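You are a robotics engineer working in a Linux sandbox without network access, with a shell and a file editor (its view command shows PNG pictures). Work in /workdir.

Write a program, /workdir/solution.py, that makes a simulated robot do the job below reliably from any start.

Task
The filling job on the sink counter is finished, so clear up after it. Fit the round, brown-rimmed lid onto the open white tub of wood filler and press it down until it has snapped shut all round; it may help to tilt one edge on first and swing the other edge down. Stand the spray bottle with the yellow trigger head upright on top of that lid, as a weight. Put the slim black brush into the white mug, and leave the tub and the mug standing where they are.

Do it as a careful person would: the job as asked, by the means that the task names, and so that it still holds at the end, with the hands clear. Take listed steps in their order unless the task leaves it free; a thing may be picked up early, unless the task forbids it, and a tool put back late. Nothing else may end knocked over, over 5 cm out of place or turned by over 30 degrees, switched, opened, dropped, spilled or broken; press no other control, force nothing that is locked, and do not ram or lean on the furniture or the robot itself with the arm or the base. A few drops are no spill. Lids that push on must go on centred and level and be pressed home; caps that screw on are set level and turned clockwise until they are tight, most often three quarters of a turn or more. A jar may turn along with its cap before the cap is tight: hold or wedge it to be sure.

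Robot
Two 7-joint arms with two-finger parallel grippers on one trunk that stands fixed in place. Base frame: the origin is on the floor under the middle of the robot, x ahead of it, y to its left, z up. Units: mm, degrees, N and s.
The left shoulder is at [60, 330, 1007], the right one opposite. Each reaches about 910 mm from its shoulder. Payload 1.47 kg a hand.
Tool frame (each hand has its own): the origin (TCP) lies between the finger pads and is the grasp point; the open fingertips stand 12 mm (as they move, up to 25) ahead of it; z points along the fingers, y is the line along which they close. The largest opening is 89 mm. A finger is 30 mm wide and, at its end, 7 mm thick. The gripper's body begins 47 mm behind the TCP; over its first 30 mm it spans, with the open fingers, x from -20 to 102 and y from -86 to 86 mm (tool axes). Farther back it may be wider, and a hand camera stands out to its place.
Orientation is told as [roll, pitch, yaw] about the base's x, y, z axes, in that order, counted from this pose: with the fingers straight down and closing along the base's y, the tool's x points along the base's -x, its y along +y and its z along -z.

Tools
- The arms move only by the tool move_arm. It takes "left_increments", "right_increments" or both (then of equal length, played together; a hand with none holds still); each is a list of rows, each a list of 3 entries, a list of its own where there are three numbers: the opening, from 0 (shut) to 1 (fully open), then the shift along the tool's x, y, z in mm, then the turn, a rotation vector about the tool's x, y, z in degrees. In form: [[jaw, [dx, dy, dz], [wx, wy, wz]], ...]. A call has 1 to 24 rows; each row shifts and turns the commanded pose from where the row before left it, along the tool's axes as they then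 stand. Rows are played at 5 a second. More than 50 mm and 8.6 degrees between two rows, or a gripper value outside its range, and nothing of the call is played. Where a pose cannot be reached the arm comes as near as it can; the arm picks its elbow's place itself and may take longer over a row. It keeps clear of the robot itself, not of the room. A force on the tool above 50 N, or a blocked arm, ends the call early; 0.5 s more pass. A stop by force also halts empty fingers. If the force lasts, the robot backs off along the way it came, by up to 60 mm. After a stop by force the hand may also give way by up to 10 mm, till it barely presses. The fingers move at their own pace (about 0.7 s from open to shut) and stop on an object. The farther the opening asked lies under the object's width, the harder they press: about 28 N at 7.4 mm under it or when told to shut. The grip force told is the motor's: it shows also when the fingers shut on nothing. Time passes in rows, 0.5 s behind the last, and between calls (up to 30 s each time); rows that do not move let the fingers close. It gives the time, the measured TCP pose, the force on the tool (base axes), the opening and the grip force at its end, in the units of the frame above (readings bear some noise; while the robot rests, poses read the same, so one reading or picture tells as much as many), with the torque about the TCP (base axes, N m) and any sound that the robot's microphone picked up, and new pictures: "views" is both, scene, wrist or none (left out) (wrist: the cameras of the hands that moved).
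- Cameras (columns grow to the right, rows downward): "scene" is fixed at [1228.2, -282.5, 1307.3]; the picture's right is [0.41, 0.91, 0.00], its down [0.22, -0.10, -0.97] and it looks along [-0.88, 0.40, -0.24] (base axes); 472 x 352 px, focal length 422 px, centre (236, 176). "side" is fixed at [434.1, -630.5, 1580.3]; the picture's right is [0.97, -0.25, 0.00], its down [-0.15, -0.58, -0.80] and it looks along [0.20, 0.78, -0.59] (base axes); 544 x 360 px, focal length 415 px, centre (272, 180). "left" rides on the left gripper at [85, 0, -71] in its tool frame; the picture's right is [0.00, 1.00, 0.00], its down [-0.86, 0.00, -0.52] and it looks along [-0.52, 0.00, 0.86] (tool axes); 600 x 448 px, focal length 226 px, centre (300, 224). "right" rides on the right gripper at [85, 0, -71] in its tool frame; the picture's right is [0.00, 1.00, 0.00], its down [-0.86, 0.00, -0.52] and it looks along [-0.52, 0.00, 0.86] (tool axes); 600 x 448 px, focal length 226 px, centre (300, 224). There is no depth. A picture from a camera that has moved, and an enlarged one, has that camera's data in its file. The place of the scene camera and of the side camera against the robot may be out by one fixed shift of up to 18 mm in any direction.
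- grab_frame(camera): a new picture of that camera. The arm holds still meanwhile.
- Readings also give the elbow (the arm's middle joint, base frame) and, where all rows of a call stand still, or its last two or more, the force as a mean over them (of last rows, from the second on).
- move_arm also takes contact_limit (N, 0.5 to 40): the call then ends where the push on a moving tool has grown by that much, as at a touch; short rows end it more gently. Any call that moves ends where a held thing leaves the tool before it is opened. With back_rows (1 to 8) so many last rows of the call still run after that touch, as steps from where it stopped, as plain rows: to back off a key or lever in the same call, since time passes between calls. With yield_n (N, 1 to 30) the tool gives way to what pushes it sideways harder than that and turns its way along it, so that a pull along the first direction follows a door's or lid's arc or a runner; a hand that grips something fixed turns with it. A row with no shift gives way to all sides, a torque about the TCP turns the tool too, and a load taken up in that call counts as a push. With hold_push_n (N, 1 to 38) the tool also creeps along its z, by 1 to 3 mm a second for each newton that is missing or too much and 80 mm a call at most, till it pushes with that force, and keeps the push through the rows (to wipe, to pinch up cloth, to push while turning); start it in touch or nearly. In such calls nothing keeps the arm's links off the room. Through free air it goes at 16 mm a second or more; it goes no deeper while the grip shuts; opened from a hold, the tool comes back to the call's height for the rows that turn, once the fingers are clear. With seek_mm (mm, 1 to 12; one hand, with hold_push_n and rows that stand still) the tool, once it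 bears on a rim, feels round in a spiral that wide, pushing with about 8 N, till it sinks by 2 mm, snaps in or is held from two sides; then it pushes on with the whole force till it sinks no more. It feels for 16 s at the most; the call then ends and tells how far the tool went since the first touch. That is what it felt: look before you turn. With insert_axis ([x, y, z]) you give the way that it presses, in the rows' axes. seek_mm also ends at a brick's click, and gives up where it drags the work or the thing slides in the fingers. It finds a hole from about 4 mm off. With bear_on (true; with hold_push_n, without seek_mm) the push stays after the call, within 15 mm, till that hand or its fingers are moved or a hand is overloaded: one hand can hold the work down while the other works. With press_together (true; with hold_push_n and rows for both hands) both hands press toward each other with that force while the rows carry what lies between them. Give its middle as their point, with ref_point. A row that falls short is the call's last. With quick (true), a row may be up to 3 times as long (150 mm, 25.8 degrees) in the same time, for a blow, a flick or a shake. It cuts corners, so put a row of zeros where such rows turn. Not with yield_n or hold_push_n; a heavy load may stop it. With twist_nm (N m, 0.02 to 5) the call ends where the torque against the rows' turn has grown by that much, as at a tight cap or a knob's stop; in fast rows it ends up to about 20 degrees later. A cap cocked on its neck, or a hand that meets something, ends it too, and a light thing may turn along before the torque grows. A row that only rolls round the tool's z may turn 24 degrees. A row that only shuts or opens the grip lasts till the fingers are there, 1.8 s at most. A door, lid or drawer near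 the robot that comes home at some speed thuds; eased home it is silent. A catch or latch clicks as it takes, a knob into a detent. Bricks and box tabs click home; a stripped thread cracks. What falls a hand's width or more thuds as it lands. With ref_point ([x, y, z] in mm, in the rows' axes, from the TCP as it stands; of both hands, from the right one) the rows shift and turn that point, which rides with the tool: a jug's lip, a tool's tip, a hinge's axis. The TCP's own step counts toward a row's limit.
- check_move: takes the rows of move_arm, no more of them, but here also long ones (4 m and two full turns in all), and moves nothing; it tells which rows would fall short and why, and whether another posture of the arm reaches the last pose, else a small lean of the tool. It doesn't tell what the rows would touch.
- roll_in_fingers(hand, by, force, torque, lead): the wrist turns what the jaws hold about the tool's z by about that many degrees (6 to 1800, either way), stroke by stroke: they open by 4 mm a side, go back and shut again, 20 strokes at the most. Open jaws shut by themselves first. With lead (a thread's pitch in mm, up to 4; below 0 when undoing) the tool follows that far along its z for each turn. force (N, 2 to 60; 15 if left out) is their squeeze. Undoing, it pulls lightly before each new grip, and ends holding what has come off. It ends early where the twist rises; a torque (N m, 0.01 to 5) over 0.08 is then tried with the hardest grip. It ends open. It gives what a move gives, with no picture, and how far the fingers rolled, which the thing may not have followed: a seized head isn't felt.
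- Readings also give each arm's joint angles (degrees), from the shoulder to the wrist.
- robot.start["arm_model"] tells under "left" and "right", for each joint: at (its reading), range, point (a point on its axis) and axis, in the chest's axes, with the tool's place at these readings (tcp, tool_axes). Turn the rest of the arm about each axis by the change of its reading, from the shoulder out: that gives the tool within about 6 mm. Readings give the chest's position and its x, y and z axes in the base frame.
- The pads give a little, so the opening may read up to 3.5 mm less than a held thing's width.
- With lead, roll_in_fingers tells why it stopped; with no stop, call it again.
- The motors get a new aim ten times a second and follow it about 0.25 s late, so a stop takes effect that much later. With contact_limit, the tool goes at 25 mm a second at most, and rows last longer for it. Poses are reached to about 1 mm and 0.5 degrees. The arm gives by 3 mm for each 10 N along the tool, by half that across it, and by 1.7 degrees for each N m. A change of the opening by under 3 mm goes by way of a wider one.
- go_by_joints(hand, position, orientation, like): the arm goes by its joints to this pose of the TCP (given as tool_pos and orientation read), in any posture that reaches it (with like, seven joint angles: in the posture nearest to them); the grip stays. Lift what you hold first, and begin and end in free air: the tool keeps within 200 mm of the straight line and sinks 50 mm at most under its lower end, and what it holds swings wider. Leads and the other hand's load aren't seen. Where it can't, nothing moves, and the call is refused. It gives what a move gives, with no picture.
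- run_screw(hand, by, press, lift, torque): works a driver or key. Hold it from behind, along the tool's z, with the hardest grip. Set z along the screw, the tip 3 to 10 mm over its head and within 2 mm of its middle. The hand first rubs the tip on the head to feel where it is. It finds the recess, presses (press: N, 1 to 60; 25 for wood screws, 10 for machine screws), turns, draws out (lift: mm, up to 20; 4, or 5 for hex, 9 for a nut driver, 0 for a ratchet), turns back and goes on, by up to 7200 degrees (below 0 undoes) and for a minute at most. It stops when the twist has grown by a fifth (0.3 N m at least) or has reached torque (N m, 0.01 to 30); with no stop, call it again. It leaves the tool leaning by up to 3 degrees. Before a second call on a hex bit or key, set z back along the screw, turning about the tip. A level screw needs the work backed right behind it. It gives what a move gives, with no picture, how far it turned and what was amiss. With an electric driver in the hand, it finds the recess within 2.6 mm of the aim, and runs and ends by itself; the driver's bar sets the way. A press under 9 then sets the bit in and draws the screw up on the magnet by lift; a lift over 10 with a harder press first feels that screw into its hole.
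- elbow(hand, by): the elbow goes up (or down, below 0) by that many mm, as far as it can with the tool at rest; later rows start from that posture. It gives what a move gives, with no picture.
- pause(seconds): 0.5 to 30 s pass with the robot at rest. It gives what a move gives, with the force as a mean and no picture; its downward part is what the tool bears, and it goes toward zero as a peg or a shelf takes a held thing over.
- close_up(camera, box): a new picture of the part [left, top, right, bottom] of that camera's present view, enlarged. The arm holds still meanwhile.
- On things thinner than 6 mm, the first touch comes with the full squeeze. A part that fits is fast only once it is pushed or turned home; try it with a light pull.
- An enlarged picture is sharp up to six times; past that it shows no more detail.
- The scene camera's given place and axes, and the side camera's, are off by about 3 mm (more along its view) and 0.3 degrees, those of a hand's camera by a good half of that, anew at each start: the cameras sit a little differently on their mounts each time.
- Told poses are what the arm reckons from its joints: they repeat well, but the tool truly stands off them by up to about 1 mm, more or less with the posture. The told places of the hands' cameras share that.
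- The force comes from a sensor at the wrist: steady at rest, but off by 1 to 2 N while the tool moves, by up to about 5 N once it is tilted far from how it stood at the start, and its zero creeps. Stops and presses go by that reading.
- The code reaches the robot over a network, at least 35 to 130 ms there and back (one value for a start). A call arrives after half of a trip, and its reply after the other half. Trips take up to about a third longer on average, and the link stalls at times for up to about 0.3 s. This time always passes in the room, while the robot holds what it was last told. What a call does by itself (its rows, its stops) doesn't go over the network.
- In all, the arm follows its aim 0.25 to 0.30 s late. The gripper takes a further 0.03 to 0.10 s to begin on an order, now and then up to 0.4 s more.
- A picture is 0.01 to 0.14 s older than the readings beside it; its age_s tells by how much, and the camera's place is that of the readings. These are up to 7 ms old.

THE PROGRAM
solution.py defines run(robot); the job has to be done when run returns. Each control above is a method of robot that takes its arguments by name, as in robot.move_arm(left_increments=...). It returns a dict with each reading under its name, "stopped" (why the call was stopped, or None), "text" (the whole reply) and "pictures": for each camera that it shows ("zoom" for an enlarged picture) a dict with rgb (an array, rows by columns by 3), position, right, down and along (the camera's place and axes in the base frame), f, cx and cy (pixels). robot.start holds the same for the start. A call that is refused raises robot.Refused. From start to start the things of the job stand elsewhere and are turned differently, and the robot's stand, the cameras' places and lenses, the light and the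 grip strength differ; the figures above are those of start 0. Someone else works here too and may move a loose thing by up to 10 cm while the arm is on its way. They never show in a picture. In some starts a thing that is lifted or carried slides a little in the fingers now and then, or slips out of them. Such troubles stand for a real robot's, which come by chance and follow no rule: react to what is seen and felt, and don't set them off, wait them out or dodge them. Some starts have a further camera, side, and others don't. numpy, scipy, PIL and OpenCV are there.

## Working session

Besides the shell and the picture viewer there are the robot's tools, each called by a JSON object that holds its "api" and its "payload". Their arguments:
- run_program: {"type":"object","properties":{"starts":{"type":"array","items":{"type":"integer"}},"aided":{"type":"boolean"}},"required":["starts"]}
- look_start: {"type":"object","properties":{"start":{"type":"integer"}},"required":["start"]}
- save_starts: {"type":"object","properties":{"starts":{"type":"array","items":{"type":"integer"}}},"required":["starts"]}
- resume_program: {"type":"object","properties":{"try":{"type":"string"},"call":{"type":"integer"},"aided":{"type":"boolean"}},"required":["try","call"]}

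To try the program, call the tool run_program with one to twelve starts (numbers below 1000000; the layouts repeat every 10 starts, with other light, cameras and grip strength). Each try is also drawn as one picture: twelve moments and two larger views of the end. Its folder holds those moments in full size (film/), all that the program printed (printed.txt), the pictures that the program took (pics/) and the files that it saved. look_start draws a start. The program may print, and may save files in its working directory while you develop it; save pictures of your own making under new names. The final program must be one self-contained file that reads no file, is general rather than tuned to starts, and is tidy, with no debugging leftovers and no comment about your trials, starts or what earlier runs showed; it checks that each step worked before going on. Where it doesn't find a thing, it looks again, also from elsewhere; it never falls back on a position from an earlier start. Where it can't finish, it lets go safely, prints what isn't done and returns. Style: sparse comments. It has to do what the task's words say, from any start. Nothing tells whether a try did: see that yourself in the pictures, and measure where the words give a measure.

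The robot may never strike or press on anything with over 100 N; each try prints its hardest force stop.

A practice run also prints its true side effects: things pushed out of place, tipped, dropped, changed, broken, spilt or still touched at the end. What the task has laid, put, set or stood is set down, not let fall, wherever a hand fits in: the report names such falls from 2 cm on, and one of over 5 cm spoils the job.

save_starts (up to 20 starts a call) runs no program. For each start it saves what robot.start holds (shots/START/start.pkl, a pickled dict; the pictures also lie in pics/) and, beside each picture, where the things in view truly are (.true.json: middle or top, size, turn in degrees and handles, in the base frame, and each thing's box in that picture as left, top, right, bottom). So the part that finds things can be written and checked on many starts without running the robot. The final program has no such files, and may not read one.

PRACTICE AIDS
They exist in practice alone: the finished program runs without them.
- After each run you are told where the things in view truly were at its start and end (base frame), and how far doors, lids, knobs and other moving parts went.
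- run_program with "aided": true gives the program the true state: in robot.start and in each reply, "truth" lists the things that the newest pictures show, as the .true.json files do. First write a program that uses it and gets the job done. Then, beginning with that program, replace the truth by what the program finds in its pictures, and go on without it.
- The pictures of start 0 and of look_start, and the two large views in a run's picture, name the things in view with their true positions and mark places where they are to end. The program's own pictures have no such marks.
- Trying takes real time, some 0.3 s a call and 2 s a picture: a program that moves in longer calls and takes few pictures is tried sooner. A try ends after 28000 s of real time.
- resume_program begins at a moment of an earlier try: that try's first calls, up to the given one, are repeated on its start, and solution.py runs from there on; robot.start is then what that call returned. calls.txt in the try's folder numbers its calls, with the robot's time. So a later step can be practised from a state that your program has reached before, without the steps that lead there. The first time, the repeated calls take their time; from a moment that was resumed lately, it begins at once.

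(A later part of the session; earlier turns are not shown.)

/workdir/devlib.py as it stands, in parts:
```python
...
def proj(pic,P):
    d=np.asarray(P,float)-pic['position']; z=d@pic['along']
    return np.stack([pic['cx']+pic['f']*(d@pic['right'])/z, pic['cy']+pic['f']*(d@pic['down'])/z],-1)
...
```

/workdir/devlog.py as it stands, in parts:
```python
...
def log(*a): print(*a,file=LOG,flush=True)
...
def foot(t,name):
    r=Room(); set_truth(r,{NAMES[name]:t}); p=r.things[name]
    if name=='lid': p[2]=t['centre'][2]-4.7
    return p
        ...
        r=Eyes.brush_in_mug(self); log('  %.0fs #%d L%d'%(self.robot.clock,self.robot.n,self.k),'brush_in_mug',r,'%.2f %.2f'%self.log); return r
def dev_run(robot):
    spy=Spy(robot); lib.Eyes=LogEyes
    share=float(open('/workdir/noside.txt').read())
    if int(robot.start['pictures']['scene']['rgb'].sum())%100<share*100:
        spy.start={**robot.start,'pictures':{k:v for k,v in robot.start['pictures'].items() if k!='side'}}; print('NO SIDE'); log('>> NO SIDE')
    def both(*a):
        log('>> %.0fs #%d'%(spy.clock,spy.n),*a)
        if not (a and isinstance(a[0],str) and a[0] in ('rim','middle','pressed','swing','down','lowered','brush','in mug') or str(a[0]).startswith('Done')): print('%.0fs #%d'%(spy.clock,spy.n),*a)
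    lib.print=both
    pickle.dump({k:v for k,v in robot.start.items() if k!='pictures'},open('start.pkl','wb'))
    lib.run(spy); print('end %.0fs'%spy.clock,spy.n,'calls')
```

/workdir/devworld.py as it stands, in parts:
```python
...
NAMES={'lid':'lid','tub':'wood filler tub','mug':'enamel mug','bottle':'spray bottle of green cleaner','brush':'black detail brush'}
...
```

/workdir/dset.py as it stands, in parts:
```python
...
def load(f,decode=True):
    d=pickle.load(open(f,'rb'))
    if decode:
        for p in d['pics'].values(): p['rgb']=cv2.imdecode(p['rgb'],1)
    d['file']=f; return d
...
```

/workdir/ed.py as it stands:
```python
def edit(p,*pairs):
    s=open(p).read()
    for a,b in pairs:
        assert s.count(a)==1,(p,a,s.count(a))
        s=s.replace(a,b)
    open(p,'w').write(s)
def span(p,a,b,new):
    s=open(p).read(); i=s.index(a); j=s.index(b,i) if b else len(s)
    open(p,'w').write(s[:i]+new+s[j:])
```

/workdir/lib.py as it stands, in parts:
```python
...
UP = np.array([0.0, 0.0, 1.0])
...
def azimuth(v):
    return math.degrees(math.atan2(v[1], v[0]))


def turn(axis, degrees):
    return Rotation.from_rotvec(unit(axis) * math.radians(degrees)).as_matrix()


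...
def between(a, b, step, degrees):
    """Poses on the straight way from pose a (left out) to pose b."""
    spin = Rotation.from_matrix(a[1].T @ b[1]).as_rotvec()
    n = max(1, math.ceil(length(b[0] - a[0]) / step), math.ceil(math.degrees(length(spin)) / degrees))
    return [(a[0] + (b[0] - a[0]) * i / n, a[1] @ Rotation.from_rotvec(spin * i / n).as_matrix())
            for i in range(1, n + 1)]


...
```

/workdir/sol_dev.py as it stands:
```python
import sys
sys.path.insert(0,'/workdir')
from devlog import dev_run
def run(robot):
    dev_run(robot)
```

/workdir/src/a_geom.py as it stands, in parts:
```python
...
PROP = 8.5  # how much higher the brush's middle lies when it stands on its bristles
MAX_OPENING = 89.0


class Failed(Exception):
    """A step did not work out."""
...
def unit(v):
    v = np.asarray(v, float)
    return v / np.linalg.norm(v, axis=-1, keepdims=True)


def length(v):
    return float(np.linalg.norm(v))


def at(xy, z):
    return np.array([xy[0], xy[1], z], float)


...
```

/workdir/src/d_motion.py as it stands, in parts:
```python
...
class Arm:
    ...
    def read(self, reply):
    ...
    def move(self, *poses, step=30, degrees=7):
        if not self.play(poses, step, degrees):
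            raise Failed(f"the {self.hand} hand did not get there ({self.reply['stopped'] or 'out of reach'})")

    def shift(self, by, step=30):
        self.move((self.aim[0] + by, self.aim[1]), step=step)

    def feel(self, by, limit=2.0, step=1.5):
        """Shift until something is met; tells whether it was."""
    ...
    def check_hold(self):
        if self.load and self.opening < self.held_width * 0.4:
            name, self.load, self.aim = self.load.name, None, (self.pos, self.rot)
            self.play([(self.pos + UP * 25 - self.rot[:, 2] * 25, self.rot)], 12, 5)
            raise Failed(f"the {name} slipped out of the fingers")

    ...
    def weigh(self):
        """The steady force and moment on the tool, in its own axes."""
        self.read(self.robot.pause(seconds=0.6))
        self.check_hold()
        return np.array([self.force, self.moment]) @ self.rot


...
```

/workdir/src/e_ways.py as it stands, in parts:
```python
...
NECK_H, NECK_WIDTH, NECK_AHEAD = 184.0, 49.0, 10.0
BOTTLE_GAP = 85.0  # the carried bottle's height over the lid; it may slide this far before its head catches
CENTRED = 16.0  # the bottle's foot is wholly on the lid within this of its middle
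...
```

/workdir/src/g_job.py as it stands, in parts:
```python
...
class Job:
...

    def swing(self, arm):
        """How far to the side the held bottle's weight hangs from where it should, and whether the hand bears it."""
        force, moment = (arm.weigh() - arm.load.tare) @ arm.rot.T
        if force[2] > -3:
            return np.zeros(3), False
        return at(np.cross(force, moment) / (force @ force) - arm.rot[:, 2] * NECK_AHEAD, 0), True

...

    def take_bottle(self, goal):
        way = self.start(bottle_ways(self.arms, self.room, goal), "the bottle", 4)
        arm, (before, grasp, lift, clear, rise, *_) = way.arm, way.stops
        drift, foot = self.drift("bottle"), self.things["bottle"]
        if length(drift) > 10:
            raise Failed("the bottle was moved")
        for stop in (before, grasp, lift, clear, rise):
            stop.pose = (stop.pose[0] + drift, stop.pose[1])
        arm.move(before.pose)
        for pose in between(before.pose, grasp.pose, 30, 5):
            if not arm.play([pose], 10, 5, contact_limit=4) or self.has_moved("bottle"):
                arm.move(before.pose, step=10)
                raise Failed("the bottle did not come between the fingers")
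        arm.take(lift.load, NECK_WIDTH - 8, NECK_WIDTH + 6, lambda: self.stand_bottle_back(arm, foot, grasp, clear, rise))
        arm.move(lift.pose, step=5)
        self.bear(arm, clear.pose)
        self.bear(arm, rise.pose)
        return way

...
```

View /workdir/runs/086_start152/film.png

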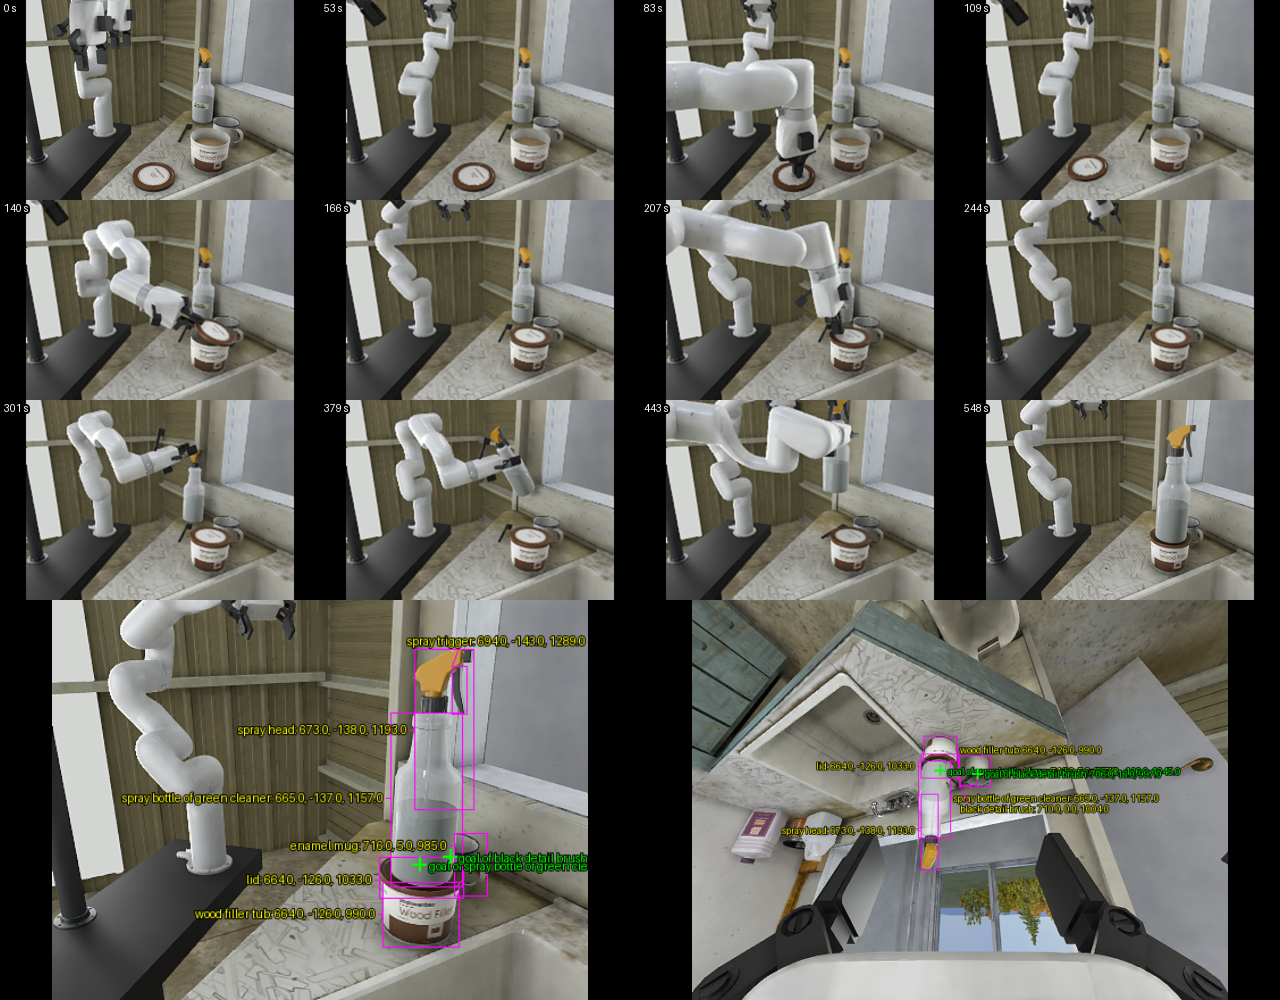

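```bash
cd /workdir; sed -n 60,135p src/e_ways.py
```

```text
    return rim - tipped @ (rot @ middle - ahead * LID_R), tipped @ rot


def lid_ways(arms, room, lid):
    """Ways to pinch the overhanging rim of a lid at this place, roll it over if it is upturned, and hook it on the tub."""
    counter, tub, ways = room.counter, room.things["tub"], []
    rolls = ((90, 180), (-90, 180)) if room.upturned else ((0,),)
    for arm, side, slant, swing, roll in itertools.product(arms, (-1, 1), range(-28, 29, 7), (0, -25, 25), rolls):
        ahead = turn(UP, slant) @ counter.inward
        rot = tool_axes(ahead, np.cross(UP, ahead) * side)
        pos = lid + UP * (LID_H / 2 + 0.5) - rot @ PINCH
        load = Load("lid", np.vstack([ring(lid, LID_R), ring(lid + UP * LID_H, LID_R)]), (pos, rot))
        end = turn(UP, swing) @ turn(ahead, roll[-1]) @ rot
        above = hooked_pose(tub, end, PINCH, 0, 0, 0, CARRY)
        high = at(pos + counter.inward * 50, above[0][2])
        stops = [Stop(pos - ahead * 50, rot, 30, ["lid"]), Stop(pos, rot, 30, ["lid"]),
                 Stop(pos + UP * 25, rot, 10, ["counter"], load),
                 *[Stop(high, turn(ahead, angle) @ rot, 10, (), load) for angle in dict.fromkeys((0, *roll))],
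                 Stop(*above, 10, (), load), Stop(*hooked_pose(tub, end, PINCH, 0, 20, 12, 0), 10, ["tub"], load),
                 Stop(*hooked_pose(tub, end, PINCH, 0, HOOKED, -55, 12), 17, ["tub", "lid"])]
        hidden = max(0, min(unit(tub + UP * (TUB_H + CARRY) - eye) @ end[:, 2] for eye in room.cameras) - 0.8)
        ways.append(Way(arm, stops, 0.15 * abs(slant) + 0.1 * abs(swing) + 200 * hidden, back=(pos, turn(ahead, roll[-1]) @ rot)))
    return ways


def nudge_ways(arms, lid, out, far):
    """Ways to push the lid's rim so far in from the side out, with the flank of the shut fingers."""
    ways = []
    for arm, lean, roll, side in itertools.product(arms, (0, 15, 30, 45), range(-30, 31, 15), (1, -1)):
        rot = turn(out, roll) @ turn(np.cross(UP, out), -lean) @ tool_axes(-UP, out * side)
        pos = lid + UP * 4 + out * (LID_R + lean / 15) + rot @ [15 * side, 0, -15]
        stops = [Stop(pos + out * 12 + UP * 45, rot, 0), Stop(pos + out * 12, rot, 0, ["lid", "tub"]),
                 Stop(pos - out * far, rot, 0, ["lid", "tub"])]
        ways.append(Way(arm, stops, 0.5 * lean + 0.1 * abs(roll)))
    return ways


def bottle_ways(arms, room, goal):
    """Ways to take the bottle by its neck, best with its head across the fingers, and stand it on the goal."""
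    foot, ways = room.things["bottle"], []
    points = np.vstack([ring(foot + UP * h, BOTTLE_R, 8) for h in (0, 75, 150, 260)])
    aside = max(np.vstack([ring(np.zeros(3), 12), ring(np.zeros(3), 30)]), key=lambda by: min(
        room.distance(points + by + UP * 15, ("bottle", "counter")).min(), 20) - 0.05 * length(foot + by - goal) - 0.2 * length(by))
    for arm, slant, dip, swing in itertools.product(arms, range(-60, 61, 15), (0, 15), range(-60, 61, 20)):
        level = turn(UP, slant) @ facing(arm, foot)
        ahead = turn(np.cross(UP, level), dip) @ level
        rot = tool_axes(ahead, UP)
        pos = foot + UP * NECK_H - ahead * NECK_AHEAD
        load = Load("bottle", points, (pos, rot))
        spin = turn(UP, azimuth(facing(arm, goal)) + swing - azimuth(level))
        end, high = goal + spin @ (pos - foot), max(goal[2] - foot[2], 0) + BOTTLE_GAP
        top = pos + UP * high + aside
        top -= level * np.clip(length(top - ahead * 250 - arm.chain.shoulder) - 570, 0, 60)  # so the arm is not stretched
        stops = [Stop(pos - level * 85, rot, 76), Stop(pos, rot, 76, ["bottle"]),
                 Stop(pos + UP * 15 + aside, rot, 48, ["counter", "wall", "lid", "tub", "mug", "brush"], load),
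                 Stop(pos + UP * min(high, 100) + aside, rot, 48, (), load), Stop(top, rot, 48, (), load),
                 Stop(end + UP * BOTTLE_GAP, spin @ rot, 48, (), load), Stop(end, spin @ rot, 48, ["lid", "tub"], load),
                 Stop(end - spin @ level * 85, spin @ rot, 76, ["bottle"])]
        ways.append(Way(arm, stops, 0.1 * dip + 0.06 * angle_between(spin, np.eye(3)) + 25 * (level @ room.trigger) ** 4))
    return ways


def brush_grip(room, end, grip, lean, roll, side):
    """The pose that pinches the brush no farther than grip mm from the end that goes in first."""
    axis = room.brush_axis * end
    rot = turn(axis, roll) @ turn(np.cross(UP, axis), -lean) @ tool_axes(-UP, axis * side)
    spot = at(room.things["brush"] + axis * (BRUSH_L / 2 - grip + 10 * math.tan(math.radians(lean))), room.counter.top + 1)
    corner = np.array([-15 * side, 0, tip_reach(BRUSH_GAP)])
    return spot + UP * (BRUSH_GAP / 2 + 7) * abs(rot[2, 1]) - rot @ corner, rot


def brush_load(room, end, pose):
    """The brush in the hand; its first point is the end that goes in first."""
    return Load("brush", room.things["brush"] + np.linspace(0.5, -0.5, 7)[:, None] * room.brush_axis * end * BRUSH_L, pose)
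```

```bash
cd /workdir; cat > solution.py <<'P'
import sys
sys.path.insert(0,'/workdir')
from lib import *
np.set_printoptions(precision=1,suppress=True)
def run(robot):
    r=robot.pause(seconds=.5); t={}
    for c in ('scene','side','right'):
        pic=robot.grab_frame(camera=c)['pictures'][c]
        import devlib
        P=np.array(r['left_tool_pos'])-UP*40; u=devlib.proj(pic,P); H,W=pic['rgb'].shape[:2]; s=pic['f']*260/((P-pic['position'])@pic['along'])
        sx=min(s,W/2); sy=sx*H/W; u=np.clip(u[:2],[sx,sy],[W-sx,H-sy])
        rep=robot.close_up(camera=c,box=[int(u[0]-sx),int(u[1]-sy),int(u[0]+sx),int(u[1]+sy)])
        t.update({t['name']:t for t in rep.get('truth') or []})
    R=Rotation.from_euler('xyz',r['left_orientation'],degrees=True).as_matrix()@np.diag([-1,1,-1.])
    print(r['left_tool_pos'],r['left_orientation'],'z',R[:,2]*100,r['left_ft_force'],r['left_moment'],r['left_opening'],r['left_grasp_force'])
    for k in t:
        if 'spray' in k: print(t[k])
P
```

```text
(no output)
```

{"api": "resume_program", "payload": {"try": "086_start152", "call": 234, "aided": true}}

```text
start 152: the program ran to its end; ended at 280 s after 7 calls; force stops 0; side effects: spray bottle is still touched; picture: runs/087_start152/film.png
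truly, at the start (base frame, mm): wood filler tub middle [664.0, -128.0, 990.0], turned 20.0 degrees; spray bottle of green cleaner middle [611.0, 188.0, 1064.0], turned -45.0 degrees; lid middle [529.0, -232.0, 950.0], turned -45.0 degrees; black detail brush middle [567.0, 45.0, 949.0], turned 87.0 degrees; enamel mug middle [716.0, 5.0, 985.0], turned -45.0 degrees; spray trigger middle [590.0, 209.0, 1196.0], turned to -0.0 degrees (shut 0.0, open 18.0); spray head middle [606.0, 194.0, 1100.0], turned -45.0 degrees
truly, at the end (base frame, mm): wood filler tub middle [664.0, -126.0, 990.0], turned 20.0 degrees; spray bottle of green cleaner middle [650.0, -50.0, 1240.0], turned -63.0 degrees; lid middle [664.0, -126.0, 1033.0], turned -46.0 degrees; black detail brush middle [567.0, 45.0, 949.0], turned 87.0 degrees; enamel mug middle [716.0, 5.0, 985.0], turned -45.0 degrees; spray trigger middle [636.0, -25.0, 1372.0], turned to -0.0 degrees (shut 0.0, open 18.0); spray head middle [647.0, -43.0, 1276.0], turned -63.0 degrees
truly, parts that move: spray trigger turns from 0 (shut) to 18 (open) degrees: -0 at the start, -0 to -0 on the way, -0 at the end; swing spout turns from -35 (shut) to 70 (open) degrees: 0 at the start, 0 to 0 on the way, 0 at the end; hot tap turns from 0 (shut) to 85 (open) degrees: 0 at the start, 0 to 0 on the way, 0 at the end; cold tap turns from 0 (shut) to 85 (open) degrees: 0 at the start, 0 to 0 on the way, 0 at the end
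[639.3, -52.3, 1304.7] [-21.9, 90.0, 167.6] z [98.6 16.5 -0. ] [-2.0, -3.0, -5.5] [0.01, 0.16, 0.35] 48.4 26.4
{'name': 'spray bottle of green cleaner', 'centre': [650.0, -50.0, 1240.0], 'size': [84.0, 82.0, 238.0], 'yaw': -63.0, 'tilt': 0, 'foot_top_z': [1120.0, 1359.0]}
{'name': 'spray trigger', 'centre': [636.0, -25.0, 1372.0], 'handles': [[635.0, -22.0, 1360.0]], 'moves': 'turns', 'axis': [-0.89, -0.45, -0.01], 'pivot': [638.0, -28.0, 1398.0], 'now': -0.0, 'shut_open': [0.0, 18.0]}
{'name': 'spray head', 'centre': [647.0, -43.0, 1276.0], 'size': [65.0, 33.0, 284.0], 'yaw': -63.0, 'tilt': 0, 'foot_top_z': [1134.0, 1418.0]}
```

{"api": "resume_program", "payload": {"try": "086_start152", "call": 239, "aided": true}}

```text
start 152: the program ran to its end; ended at 289 s after 7 calls; force stops 0; side effects: spray bottle is still touched; picture: runs/088_start152/film.png
truly, at the start (base frame, mm): wood filler tub middle [664.0, -128.0, 990.0], turned 20.0 degrees; spray bottle of green cleaner middle [611.0, 188.0, 1064.0], turned -45.0 degrees; lid middle [529.0, -232.0, 950.0], turned -45.0 degrees; black detail brush middle [567.0, 45.0, 949.0], turned 87.0 degrees; enamel mug middle [716.0, 5.0, 985.0], turned -45.0 degrees; spray trigger middle [590.0, 209.0, 1196.0], turned to -0.0 degrees (shut 0.0, open 18.0); spray head middle [606.0, 194.0, 1100.0], turned -45.0 degrees
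truly, at the end (base frame, mm): wood filler tub middle [664.0, -126.0, 990.0], turned 20.0 degrees; spray bottle of green cleaner middle [608.0, 176.0, 1196.0], turned -42.0 degrees; lid middle [664.0, -126.0, 1033.0], turned -46.0 degrees; black detail brush middle [567.0, 45.0, 949.0], turned 87.0 degrees; enamel mug middle [716.0, 5.0, 985.0], turned -45.0 degrees; spray trigger middle [559.0, 168.0, 1322.0], turned to -0.0 degrees (shut 0.0, open 18.0); spray head middle [595.0, 174.0, 1231.0], turned -42.0 degrees
truly, parts that move: spray trigger turns from 0 (shut) to 18 (open) degrees: -0 at the start, -0 to -0 on the way, -0 at the end
[589.6, 162.1, 1247.5] [-179.6, 75.7, 30.1] z [84.2 48.  24.7] [-4.7, -2.6, 2.8] [-0.12, 0.34, 0.04] 50.7 28.1
{'name': 'spray bottle of green cleaner', 'centre': [608.0, 176.0, 1196.0], 'size': [84.0, 82.0, 238.0], 'yaw': -42.0, 'tilt': 17, 'foot_top_z': [1069.0, 1322.0]}
{'name': 'spray trigger', 'centre': [559.0, 168.0, 1322.0], 'handles': [[559.0, 173.0, 1310.0]], 'moves': 'turns', 'axis': [-0.64, -0.71, -0.29], 'pivot': [557.0, 160.0, 1346.0], 'now': -0.0, 'shut_open': [0.0, 18.0]}
{'name': 'spray head', 'centre': [595.0, 174.0, 1231.0], 'size': [65.0, 33.0, 284.0], 'yaw': -42.0, 'tilt': 17, 'foot_top_z': [1089.0, 1372.0]}
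```

```bash
cd /workdir; python - <<'P'
import cv2,glob,numpy as np
rows=[]
for r in ('087','088'):
    fs=sorted(glob.glob('/workdir/runs/%s_start152/pics/*zoom*.png'%r))[-3:]
    rows.append(np.hstack([cv2.resize(cv2.imread(f),(560,420)) for f in fs]))
cv2.imwrite('/workdir/pics/m.png',np.vstack(rows))
P
```

```text
(no output)
```

View /workdir/pics/m.png

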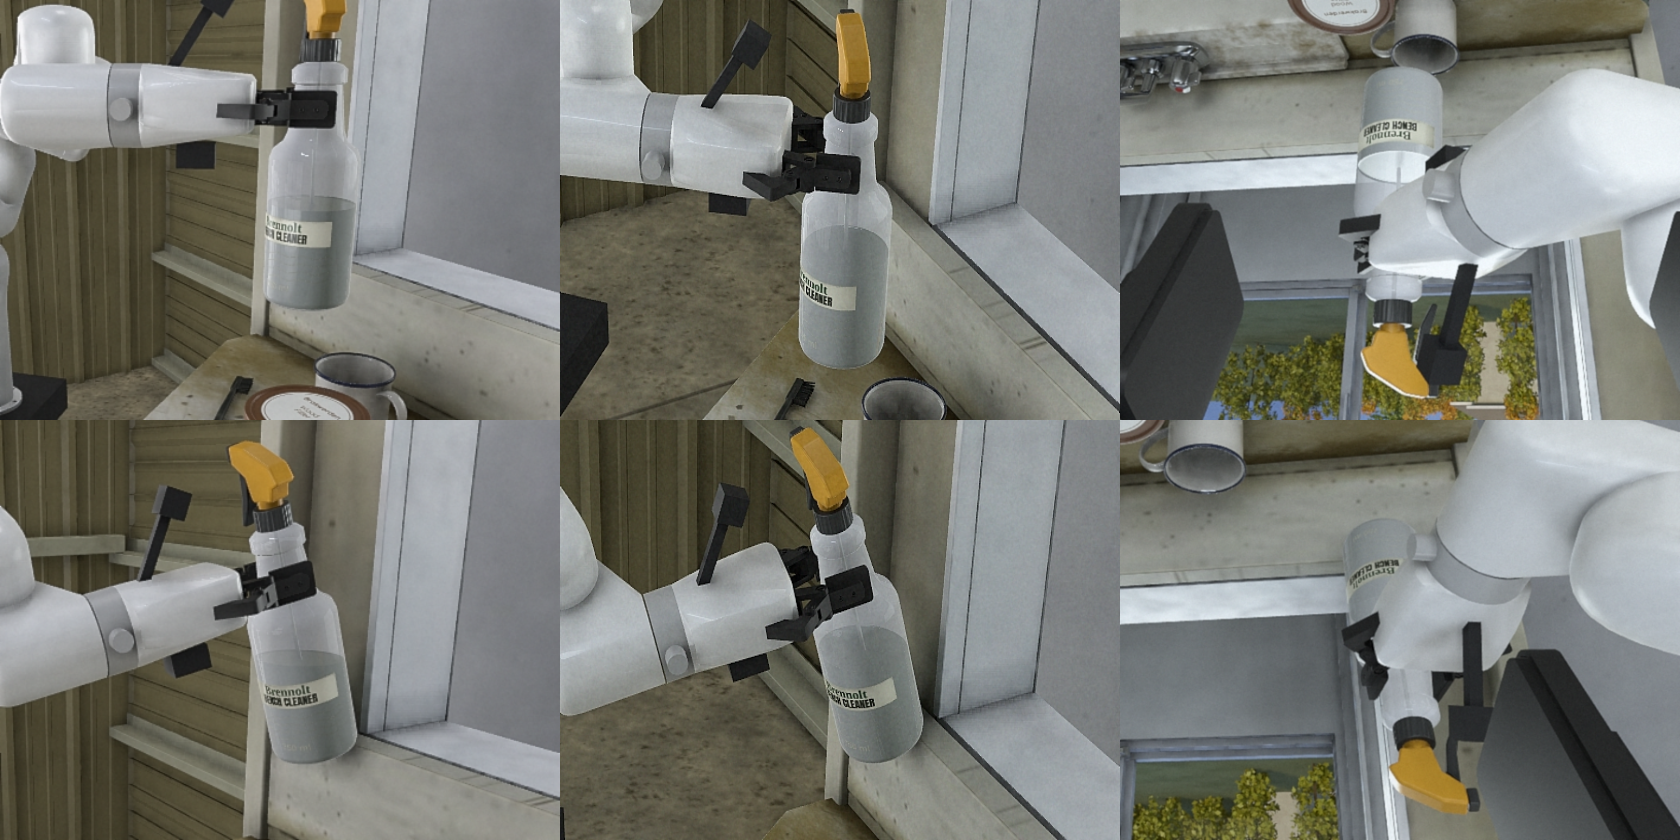

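```bash
cd /workdir; cat > solution.py <<'P'
import sys
sys.path.insert(0,'/workdir')
from lib import *
np.set_printoptions(precision=2,suppress=True,linewidth=200)
def run(robot):
    def rot(r): return Rotation.from_euler('xyz',r['left_orientation'],degrees=True).as_matrix()@np.diag([-1,1,-1.])
    def show(l):
        r=robot.pause(seconds=.6); R=rot(r)
        print(l,np.round(r['left_tool_pos']),round(azimuth(R[:,2])),'F',np.array(r['left_ft_force'])@R,'M',np.array(r['left_moment'])@R,np.round(r['left_joint angles']).astype(int))
        return r
    r=show('0'); aim=(np.array(r['left_tool_pos']),rot(r))
    def go(goal,n):
        nonlocal aim
        way=between(aim,goal,20,4); part=[aim]+way
        robot.move_arm(left_increments=[[0,(a[1].T@(b[0]-a[0])).tolist(),Rotation.from_matrix(a[1].T@b[1]).as_rotvec(degrees=True).tolist()] for a,b in zip(part,part[1:])]); aim=goal
        show(n)
    p0,R0=aim
    go((p0,turn(UP,10)@R0),'yaw+10'); go((p0,turn(UP,20)@R0),'yaw+20'); go((p0,R0),'back')
    for k in (1,2,3): go((p0+np.array([-70,200,0])*k/3,turn(UP,7*k)@R0),k)
P
grep -h "swing" runs/086_start134/log.txt | cut -c1-70 | head -40
```

```text
>> 239s #216 swing [10.1  7.3  0. ] True 46.4
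>> 241s #218 swing [12.1  9.   0. ] True 46.4
>> 244s #220 swing [-0.7 -0.5  0. ] True 46.4
>> 246s #222 swing [8. 7. 0.] True 46.4
>> 249s #224 swing [4.2 5.2 0. ] True 46.4
>> 252s #226 swing [5.6 5.5 0. ] True 44.8
>> 318s #309 swing [-0.6  1.5  0. ] True 40.5
>> 382s #394 swing [25.5 16.3  0. ] True 50.7
>> 444s #468 swing [9.4 4.3 0. ] True 49.2
>> 447s #470 swing [26.3 13.3  0. ] True 49.2
>> 516s #552 swing [-0.7 11.9  0. ] True 42.8
>> 581s #638 swing [-3.2 -0.2  0. ] True 47.7
>> 584s #640 swing [5.6 3.4 0. ] True 47.7
>> 586s #642 swing [3.5 3.3 0. ] True 47.7
>> 589s #644 swing [11.1  0.1  0. ] True 47.7
>> 592s #646 swing [3.3 1.9 0. ] True 47.7
```

{"api": "resume_program", "payload": {"try": "086_start152", "call": 234, "aided": true}}

```text
start 152: the program ran to its end; ended at 296 s after 13 calls; force stops 0; side effects: spray bottle is still touched; picture: runs/089_start152/film.png
truly, at the start (base frame, mm): wood filler tub middle [664.0, -128.0, 990.0], turned 20.0 degrees; spray bottle of green cleaner middle [611.0, 188.0, 1064.0], turned -45.0 degrees; lid middle [529.0, -232.0, 950.0], turned -45.0 degrees; black detail brush middle [567.0, 45.0, 949.0], turned 87.0 degrees; enamel mug middle [716.0, 5.0, 985.0], turned -45.0 degrees; spray trigger middle [590.0, 209.0, 1196.0], turned to -0.0 degrees (shut 0.0, open 18.0); spray head middle [606.0, 194.0, 1100.0], turned -45.0 degrees
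truly, at the end (base frame, mm): wood filler tub middle [664.0, -126.0, 990.0], turned 20.0 degrees; spray bottle of green cleaner middle [578.0, 154.0, 1240.0], turned -42.0 degrees; lid middle [664.0, -126.0, 1033.0], turned -46.0 degrees; black detail brush middle [567.0, 45.0, 949.0], turned 87.0 degrees; enamel mug middle [716.0, 5.0, 985.0], turned -45.0 degrees; spray trigger middle [557.0, 172.0, 1373.0], turned to -0.0 degrees (shut 0.0, open 18.0); spray head middle [573.0, 159.0, 1277.0], turned -42.0 degrees
truly, parts that move: spray trigger turns from 0 (shut) to 18 (open) degrees: -0 at the start, -0 to -0 on the way, -0 at the end
0 [ 639.  -52. 1305.] 10 F [-5.5   2.64 -2.37] M [ 0.36 -0.16  0.04] [   4   24   59   82 -112   72   94]
yaw+10 [ 639.  -52. 1306.] 20 F [-5.2   1.4  -2.63] M [ 0.17 -0.2   0.04] [  16   31   55   72 -115   87   91]
yaw+20 [ 639.  -52. 1306.] 30 F [-4.5   0.65 -2.69] M [ 0.05 -0.28  0.04] [  29   40   50   57 -120   98   86]
back [ 639.  -53. 1305.] 10 F [-5.59  2.43 -2.55] M [ 0.31 -0.14  0.03] [   3   24   60   82 -112   72   94]
1 [ 616.   14. 1305.] 16 F [-5.3   1.97 -2.87] M [ 0.25 -0.18  0.04] [  -7   11   60   93 -102   71   98]
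2 [ 592.   81. 1305.] 24 F [-5.1   1.16 -2.58] M [ 0.13 -0.21  0.04] [-13  -4  56 102 -91  66 101]
3 [ 569.  148. 1306.] 31 F [-4.61  0.78 -2.78] M [ 0.06 -0.27  0.04] [-17 -16  50 110 -82  61 100]
```

```bash
cd /workdir; python - <<'P'
from ed import *
edit('src/a_geom.py',('MAX_OPENING = 89.0\n','MAX_OPENING = 89.0\nSENSOR = 152.0  # how far behind the TCP the wrist feels forces\n'))
edit('src/d_motion.py',('''        """The steady force and moment on the tool, in its own axes."""
        self.read(self.robot.pause(seconds=0.6))
        self.check_hold()
        return np.array([self.force, self.moment]) @ self.rot
''','''        """The steady force on the tool and its moment about the sensor, in the tool's axes."""
        self.read(self.robot.pause(seconds=0.6))
        self.check_hold()
        force, moment = np.array([self.force, self.moment]) @ self.rot
        return np.array([force, moment + np.cross([0, 0, SENSOR], force)])
'''))
span('src/g_job.py','    def swing(self, arm):','    def take_bottle(self, goal):','''    def heft(self, arm, bottle):
        """How far from plumb the bottle's weight hangs, and how many newtons the fingers bear.

        Both are told by the moment, as the force's zero shifts when the hand turns.
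        """
        force, moment = (arm.weigh() - bottle.tare) @ arm.rot.T
        lever, reach = np.cross(moment, UP), at(arm.rot[:, 2], 0) * (SENSOR + NECK_AHEAD)
        print("heft", force, lever / bottle.weight - reach, lever @ reach / (reach @ reach), arm.opening, round(azimuth(reach)))  #dbg
        return lever / bottle.weight - reach, lever @ reach / (reach @ reach)

    def bear(self, arm, pose):
        """Carry the bottle to the pose, and feel on the way whether it still hangs as it was taken."""
        for part in between(arm.aim, pose, 90, 40):
            arm.move(part, step=20, degrees=4)
            if length(self.heft(arm, arm.load)[0]) > 25 or arm.opening < arm.held_width - 5:
                raise Failed("the bottle has slid in the fingers")

    def lower_bottle(self, arm, lowest):
        """Lower the hand, to this height at most, until it no longer bears the bottle; tells whether it came to that."""
        for _ in range(6):
            arm.feel(UP * (lowest - arm.aim[0][2]), 4.0, 3.0)
            arm.shift(-UP * 1.5)
            print("lowered", arm.pos[2] - lowest)  #dbg
            if self.heft(arm, arm.load)[1] < arm.load.weight / 2:
                return True
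            if arm.aim[0][2] < lowest:
                break
        return False

    def leave_bottle(self, arm, level):
        """Let go of the bottle that stands at this level; the fingers first sink from under its head if it has slid."""
        bottle, slid = arm.load, arm.pos[2] - level - NECK_H
        arm.load = None
        for opening in np.linspace(arm.opening, 76, max(1, round(slid / 9)) + 1)[1:]:
            arm.asked = opening
            arm.shift(-UP * (slid / round(slid / 9) if slid > 9 else 0), step=3)
        for _ in range(3):
            borne = self.heft(arm, bottle)[1]
            if abs(borne) < 2.5:
                break
            arm.shift(-UP * math.copysign(6, borne), step=3)
        arm.shift(-unit(at(arm.aim[1][:, 2], 0)) * 85, step=10)

    def stand_bottle_back(self, arm, foot, grasp, clear, rise):
        """Stand the held bottle plumb near where it was taken, by way of the stops that it came by."""
        (pos, rot), height = clear.pose, arm.aim[0][2]
        swing, borne = self.heft(arm, arm.load)
        swing = rot @ arm.rot.T @ swing
        if length(swing) > 28 and borne > arm.load.weight / 2:
            rot = turn(np.cross(UP, swing), min(25, math.degrees(length(swing) / 170))) @ rot
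        places = [at(rise.pose[0], height), pos] if height > pos[2] + 5 else [at(pos, height)]
        arm.move(*[(place, rot) for place in places], step=20, degrees=4)
        for _ in range(3):
            self.lower_bottle(arm, grasp.pose[0][2] - 8)
            if arm.pos[2] < grasp.pose[0][2] + BOTTLE_GAP:
                break
            arm.shift(UP * 12, step=6)  # its foot has met a ledge
            arm.shift(-self.room.counter.axes[:, 1] * 18, step=6)
        self.things["bottle"] = foot + at(arm.aim[0] - grasp.pose[0], 0)
        self.leave_bottle(arm, foot[2])

''')
edit('src/g_job.py',('''        arm.move(lift.pose, step=5)
        self.bear(arm, clear.pose)
''','''        arm.load.weight = BOTTLE_WEIGHT
        arm.move(lift.pose, step=5)
        self.bear(arm, clear.pose)
'''))
edit('src/e_ways.py',('BOTTLE_GAP = 85.0','BOTTLE_WEIGHT = 5.5  # N\nBOTTLE_GAP = 85.0'))
s=open('devlog.py').read()
s=s.replace("('rim','middle',","('rim','heft','true','middle',")
s=s.replace("def dev_run(robot):","""_heft=lib.Job.heft
def heft(self,arm,bottle):
    r=_heft(self,arm,bottle); spy=self.eyes.robot; spy.fresh={}
    for c in ('scene',arm.other.hand):
        spy.grab_frame(camera=c); t=spy.fresh.get(NAMES['bottle'])
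        if t: log('      true',np.array(t['centre'])-arm.pos-arm.rot[:,2]*NECK_AHEAD+UP*65,t['tilt']); break
    return r
lib.Job.heft=heft
def dev_run(robot):""")
open('devlog.py','w').write(s)
P
./build.sh; cp sol_dev.py solution.py; grep -n "swing(" src/*.py
```

```text
(no output)
```

{"api": "run_program", "payload": {"starts": [152,134,141,157,158,160], "aided": true}}

```text
start 152: the program ran to its end; ended at 394 s after 347 calls; force stops 0; side effects: none; picture: runs/090_start152/film.png
truly, at the start (base frame, mm): wood filler tub middle [664.0, -128.0, 990.0], turned 20.0 degrees; spray bottle of green cleaner middle [611.0, 188.0, 1064.0], turned -45.0 degrees; lid middle [529.0, -232.0, 950.0], turned -45.0 degrees; black detail brush middle [567.0, 45.0, 949.0], turned 87.0 degrees; enamel mug middle [716.0, 5.0, 985.0], turned -45.0 degrees; spray trigger middle [590.0, 209.0, 1196.0], turned to -0.0 degrees (shut 0.0, open 18.0); spray head middle [606.0, 194.0, 1100.0], turned -45.0 degrees
truly, at the end (base frame, mm): wood filler tub middle [664.0, -126.0, 990.0], turned 21.0 degrees; spray bottle of green cleaner middle [666.0, -125.0, 1157.0], turned -69.0 degrees; lid middle [664.0, -126.0, 1033.0], turned -46.0 degrees; black detail brush middle [733.0, 10.0, 1012.0], turned 149.0 degrees; enamel mug middle [716.0, 6.0, 985.0], turned -45.0 degrees; spray head middle [663.0, -118.0, 1193.0], turned -69.0 degrees; spray trigger middle [656.0, -98.0, 1289.0], turned to -0.0 degrees (shut 0.0, open 18.0)
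truly, parts that move: spray trigger turns from 0 (shut) to 18 (open) degrees: -0 at the start, -0 to -0 on the way, -0 at the end; swing spout turns from -35 (shut) to 70 (open) degrees: 0 at the start, 0 to 0 on the way, 0 at the end; hot tap turns from 0 (shut) to 85 (open) degrees: 0 at the start, 0 to 0 on the way, 0 at the end; cold tap turns from 0 (shut) to 85 (open) degrees: 0 at the start, 0 to 0 on the way, 0 at the end
end 391s 347 calls

start 134: the program ran to its end; ended at 373 s after 368 calls; force stops 0; side effects: none; picture: runs/090_start134/film.png
truly, at the start (base frame, mm): wood filler tub middle [420.0, -569.0, 990.0], turned -90.0 degrees; spray bottle of green cleaner middle [615.0, -320.0, 1064.0], turned -90.0 degrees; lid middle [260.0, -559.0, 950.0], turned -90.0 degrees; black detail brush middle [438.0, -374.0, 949.0], turned 101.0 degrees; enamel mug middle [560.0, -524.0, 985.0], turned -90.0 degrees; spray head middle [615.0, -313.0, 1100.0], turned -90.0 degrees; spray trigger middle [615.0, -291.0, 1196.0], turned to -0.0 degrees (shut 0.0, open 18.0)
truly, at the end (base frame, mm): wood filler tub middle [420.0, -569.0, 990.0], turned -90.0 degrees; spray bottle of green cleaner middle [423.0, -565.0, 1157.0], turned -92.0 degrees; lid middle [420.0, -569.0, 1033.0], turned -116.0 degrees; black detail brush middle [566.0, -528.0, 1002.0], turned -64.0 degrees; enamel mug middle [560.0, -524.0, 985.0], turned -90.0 degrees; spray trigger middle [424.0, -537.0, 1289.0], turned to -0.0 degrees (shut 0.0, open 18.0); spray head middle [424.0, -558.0, 1193.0], turned -92.0 degrees
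truly, parts that move: spray trigger turns from 0 (shut) to 18 (open) degrees: -0 at the start, -0 to -0 on the way, -0 at the end; swing spout turns from -35 (shut) to 70 (open) degrees: 0 at the start, 0 to 0 on the way, 0 at the end; hot tap turns from 0 (shut) to 85 (open) degrees: 0 at the start, 0 to 0 on the way, 0 at the end; cold tap turns from 0 (shut) to 85 (open) degrees: 0 at the start, 0 to 0 on the way, 0 at the end
297s #283 the brush was moved
end 371s 368 calls

start 141: the program ran to its end; ended at 512 s after 394 calls; force stops 0; side effects: none; picture: runs/090_start141/film.png
truly, at the start (base frame, mm): wood filler tub middle [685.0, -174.0, 990.0], turned -143.0 degrees; spray bottle of green cleaner middle [617.0, 182.0, 1064.0], turned -45.0 degrees; lid middle [535.0, -238.0, 950.0], turned -45.0 degrees; black detail brush middle [571.0, -26.0, 949.0], turned 65.0 degrees; enamel mug middle [723.0, -1.0, 985.0], turned -45.0 degrees; spray trigger middle [597.0, 202.0, 1196.0], turned to -0.0 degrees (shut 0.0, open 18.0); spray head middle [612.0, 187.0, 1100.0], turned -45.0 degrees
truly, at the end (base frame, mm): wood filler tub middle [681.0, -174.0, 990.0], turned -143.0 degrees; spray bottle of green cleaner middle [682.0, -171.0, 1157.0], turned -53.0 degrees; lid middle [681.0, -174.0, 1033.0], turned -44.0 degrees; black detail brush middle [687.0, 10.0, 1016.0], turned -22.0 degrees; enamel mug middle [723.0, -2.0, 985.0], turned -45.0 degrees; spray trigger middle [664.0, -148.0, 1289.0], turned to -0.0 degrees (shut 0.0, open 18.0); spray head middle [677.0, -165.0, 1193.0], turned -53.0 degrees
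truly, parts that move: spray trigger turns from 0 (shut) to 18 (open) degrees: -0 at the start, -0 to -0 on the way, -0 at the end; swing spout turns from -35 (shut) to 70 (open) degrees: 0 at the start, 0 to 0 on the way, 0 at the end; hot tap turns from 0 (shut) to 85 (open) degrees: 0 at the start, 0 to 0 on the way, 0 at the end; cold tap turns from 0 (shut) to 85 (open) degrees: 0 at the start, 0 to 0 on the way, 0 at the end
NO SIDE
394s #309 the brush slipped out of the fingers
end 509s 394 calls

start 157: the program ran to its end; ended at 389 s after 358 calls; force stops 0; side effects: none; picture: runs/090_start157/film.png
truly, at the start (base frame, mm): wood filler tub middle [714.0, -143.0, 990.0], turned 45.0 degrees; spray bottle of green cleaner middle [695.0, 175.0, 1064.0], turned -45.0 degrees; lid middle [613.0, -245.0, 950.0], turned -45.0 degrees; black detail brush middle [658.0, -60.0, 949.0], turned 51.0 degrees; enamel mug middle [774.0, 28.0, 985.0], turned -42.0 degrees; spray trigger middle [675.0, 195.0, 1196.0], turned to -0.0 degrees (shut 0.0, open 18.0); spray head middle [690.0, 180.0, 1100.0], turned -45.0 degrees
truly, at the end (base frame, mm): wood filler tub middle [714.0, -140.0, 990.0], turned 44.0 degrees; spray bottle of green cleaner middle [714.0, -138.0, 1157.0], turned -42.0 degrees; lid middle [714.0, -140.0, 1033.0], turned -46.0 degrees; black detail brush middle [733.0, 39.0, 1012.0], turned 22.0 degrees; enamel mug middle [775.0, 28.0, 985.0], turned -42.0 degrees; spray trigger middle [693.0, -119.0, 1289.0], turned to -0.0 degrees (shut 0.0, open 18.0); spray head middle [709.0, -133.0, 1193.0], turned -42.0 degrees
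truly, parts that move: spray trigger turns from 0 (shut) to 18 (open) degrees: -0 at the start, -0 to -0 on the way, -0 at the end; swing spout turns from -35 (shut) to 70 (open) degrees: 0 at the start, 0 to 0 on the way, 0 at the end; hot tap turns from 0 (shut) to 85 (open) degrees: 0 at the start, 0 to 0 on the way, 0 at the end; cold tap turns from 0 (shut) to 85 (open) degrees: 0 at the start, 0 to 0 on the way, 0 at the end
end 387s 358 calls

start 158: the program ran to its end; ended at 356 s after 353 calls; force stops 0; side effects: none; picture: runs/090_start158/film.png
truly, at the start (base frame, mm): wood filler tub middle [628.0, -175.0, 990.0], turned -45.0 degrees; spray bottle of green cleaner middle [590.0, 138.0, 1064.0], turned -45.0 degrees; lid middle [508.0, -281.0, 950.0], turned -45.0 degrees; black detail brush middle [563.0, -109.0, 949.0], turned 43.0 degrees; enamel mug middle [695.0, -45.0, 985.0], turned -45.0 degrees; spray trigger middle [570.0, 158.0, 1196.0], turned to -0.0 degrees (shut 0.0, open 18.0); spray head middle [585.0, 143.0, 1100.0], turned -45.0 degrees
truly, at the end (base frame, mm): wood filler tub middle [628.0, -174.0, 990.0], turned -45.0 degrees; spray bottle of green cleaner middle [631.0, -175.0, 1157.0], turned -41.0 degrees; lid middle [628.0, -174.0, 1033.0], turned -44.0 degrees; black detail brush middle [666.0, -44.0, 1018.0], turned 28.0 degrees; enamel mug middle [697.0, -44.0, 985.0], turned -45.0 degrees; spray trigger middle [609.0, -156.0, 1289.0], turned to -0.0 degrees (shut 0.0, open 18.0); spray head middle [626.0, -170.0, 1193.0], turned -41.0 degrees
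truly, parts that move: spray trigger turns from 0 (shut) to 18 (open) degrees: -0 at the start, -0 to -0 on the way, -0 at the end; swing spout turns from -35 (shut) to 70 (open) degrees: 0 at the start, 0 to 0 on the way, 0 at the end; hot tap turns from 0 (shut) to 85 (open) degrees: 0 at the start, 0 to 0 on the way, 0 at the end; cold tap turns from 0 (shut) to 85 (open) degrees: 0 at the start, 0 to 0 on the way, 0 at the end
end 354s 353 calls

start 160: the program ran to its end; ended at 344 s after 344 calls; force stops 0; side effects: none; picture: runs/090_start160/film.png
truly, at the start (base frame, mm): wood filler tub middle [685.0, -109.0, 990.0], turned 164.0 degrees; spray bottle of green cleaner middle [662.0, 207.0, 1064.0], turned -45.0 degrees; lid middle [581.0, -213.0, 950.0], turned -45.0 degrees; black detail brush middle [638.0, 60.0, 949.0], turned -123.0 degrees; enamel mug middle [768.0, 24.0, 985.0], turned -45.0 degrees; spray trigger middle [642.0, 228.0, 1196.0], turned to -0.0 degrees (shut 0.0, open 18.0); spray head middle [657.0, 213.0, 1100.0], turned -45.0 degrees
truly, at the end (base frame, mm): wood filler tub middle [687.0, -108.0, 990.0], turned 163.0 degrees; spray bottle of green cleaner middle [688.0, -106.0, 1157.0], turned -43.0 degrees; lid middle [687.0, -108.0, 1033.0], turned -45.0 degrees; black detail brush middle [768.0, 27.0, 1009.0], turned -56.0 degrees; enamel mug middle [767.0, 25.0, 985.0], turned -45.0 degrees; spray trigger middle [667.0, -86.0, 1289.0], turned to -0.0 degrees (shut 0.0, open 18.0); spray head middle [682.0, -101.0, 1193.0], turned -43.0 degrees
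truly, parts that move: spray trigger turns from 0 (shut) to 18 (open) degrees: -0 at the start, -0 to -0 on the way, -0 at the end; swing spout turns from -35 (shut) to 70 (open) degrees: 0 at the start, 0 to 0 on the way, 0 at the end; hot tap turns from 0 (shut) to 85 (open) degrees: 0 at the start, 0 to 0 on the way, 0 at the end; cold tap turns from 0 (shut) to 85 (open) degrees: 0 at the start, 0 to 0 on the way, 0 at the end
end 342s 343 calls
```

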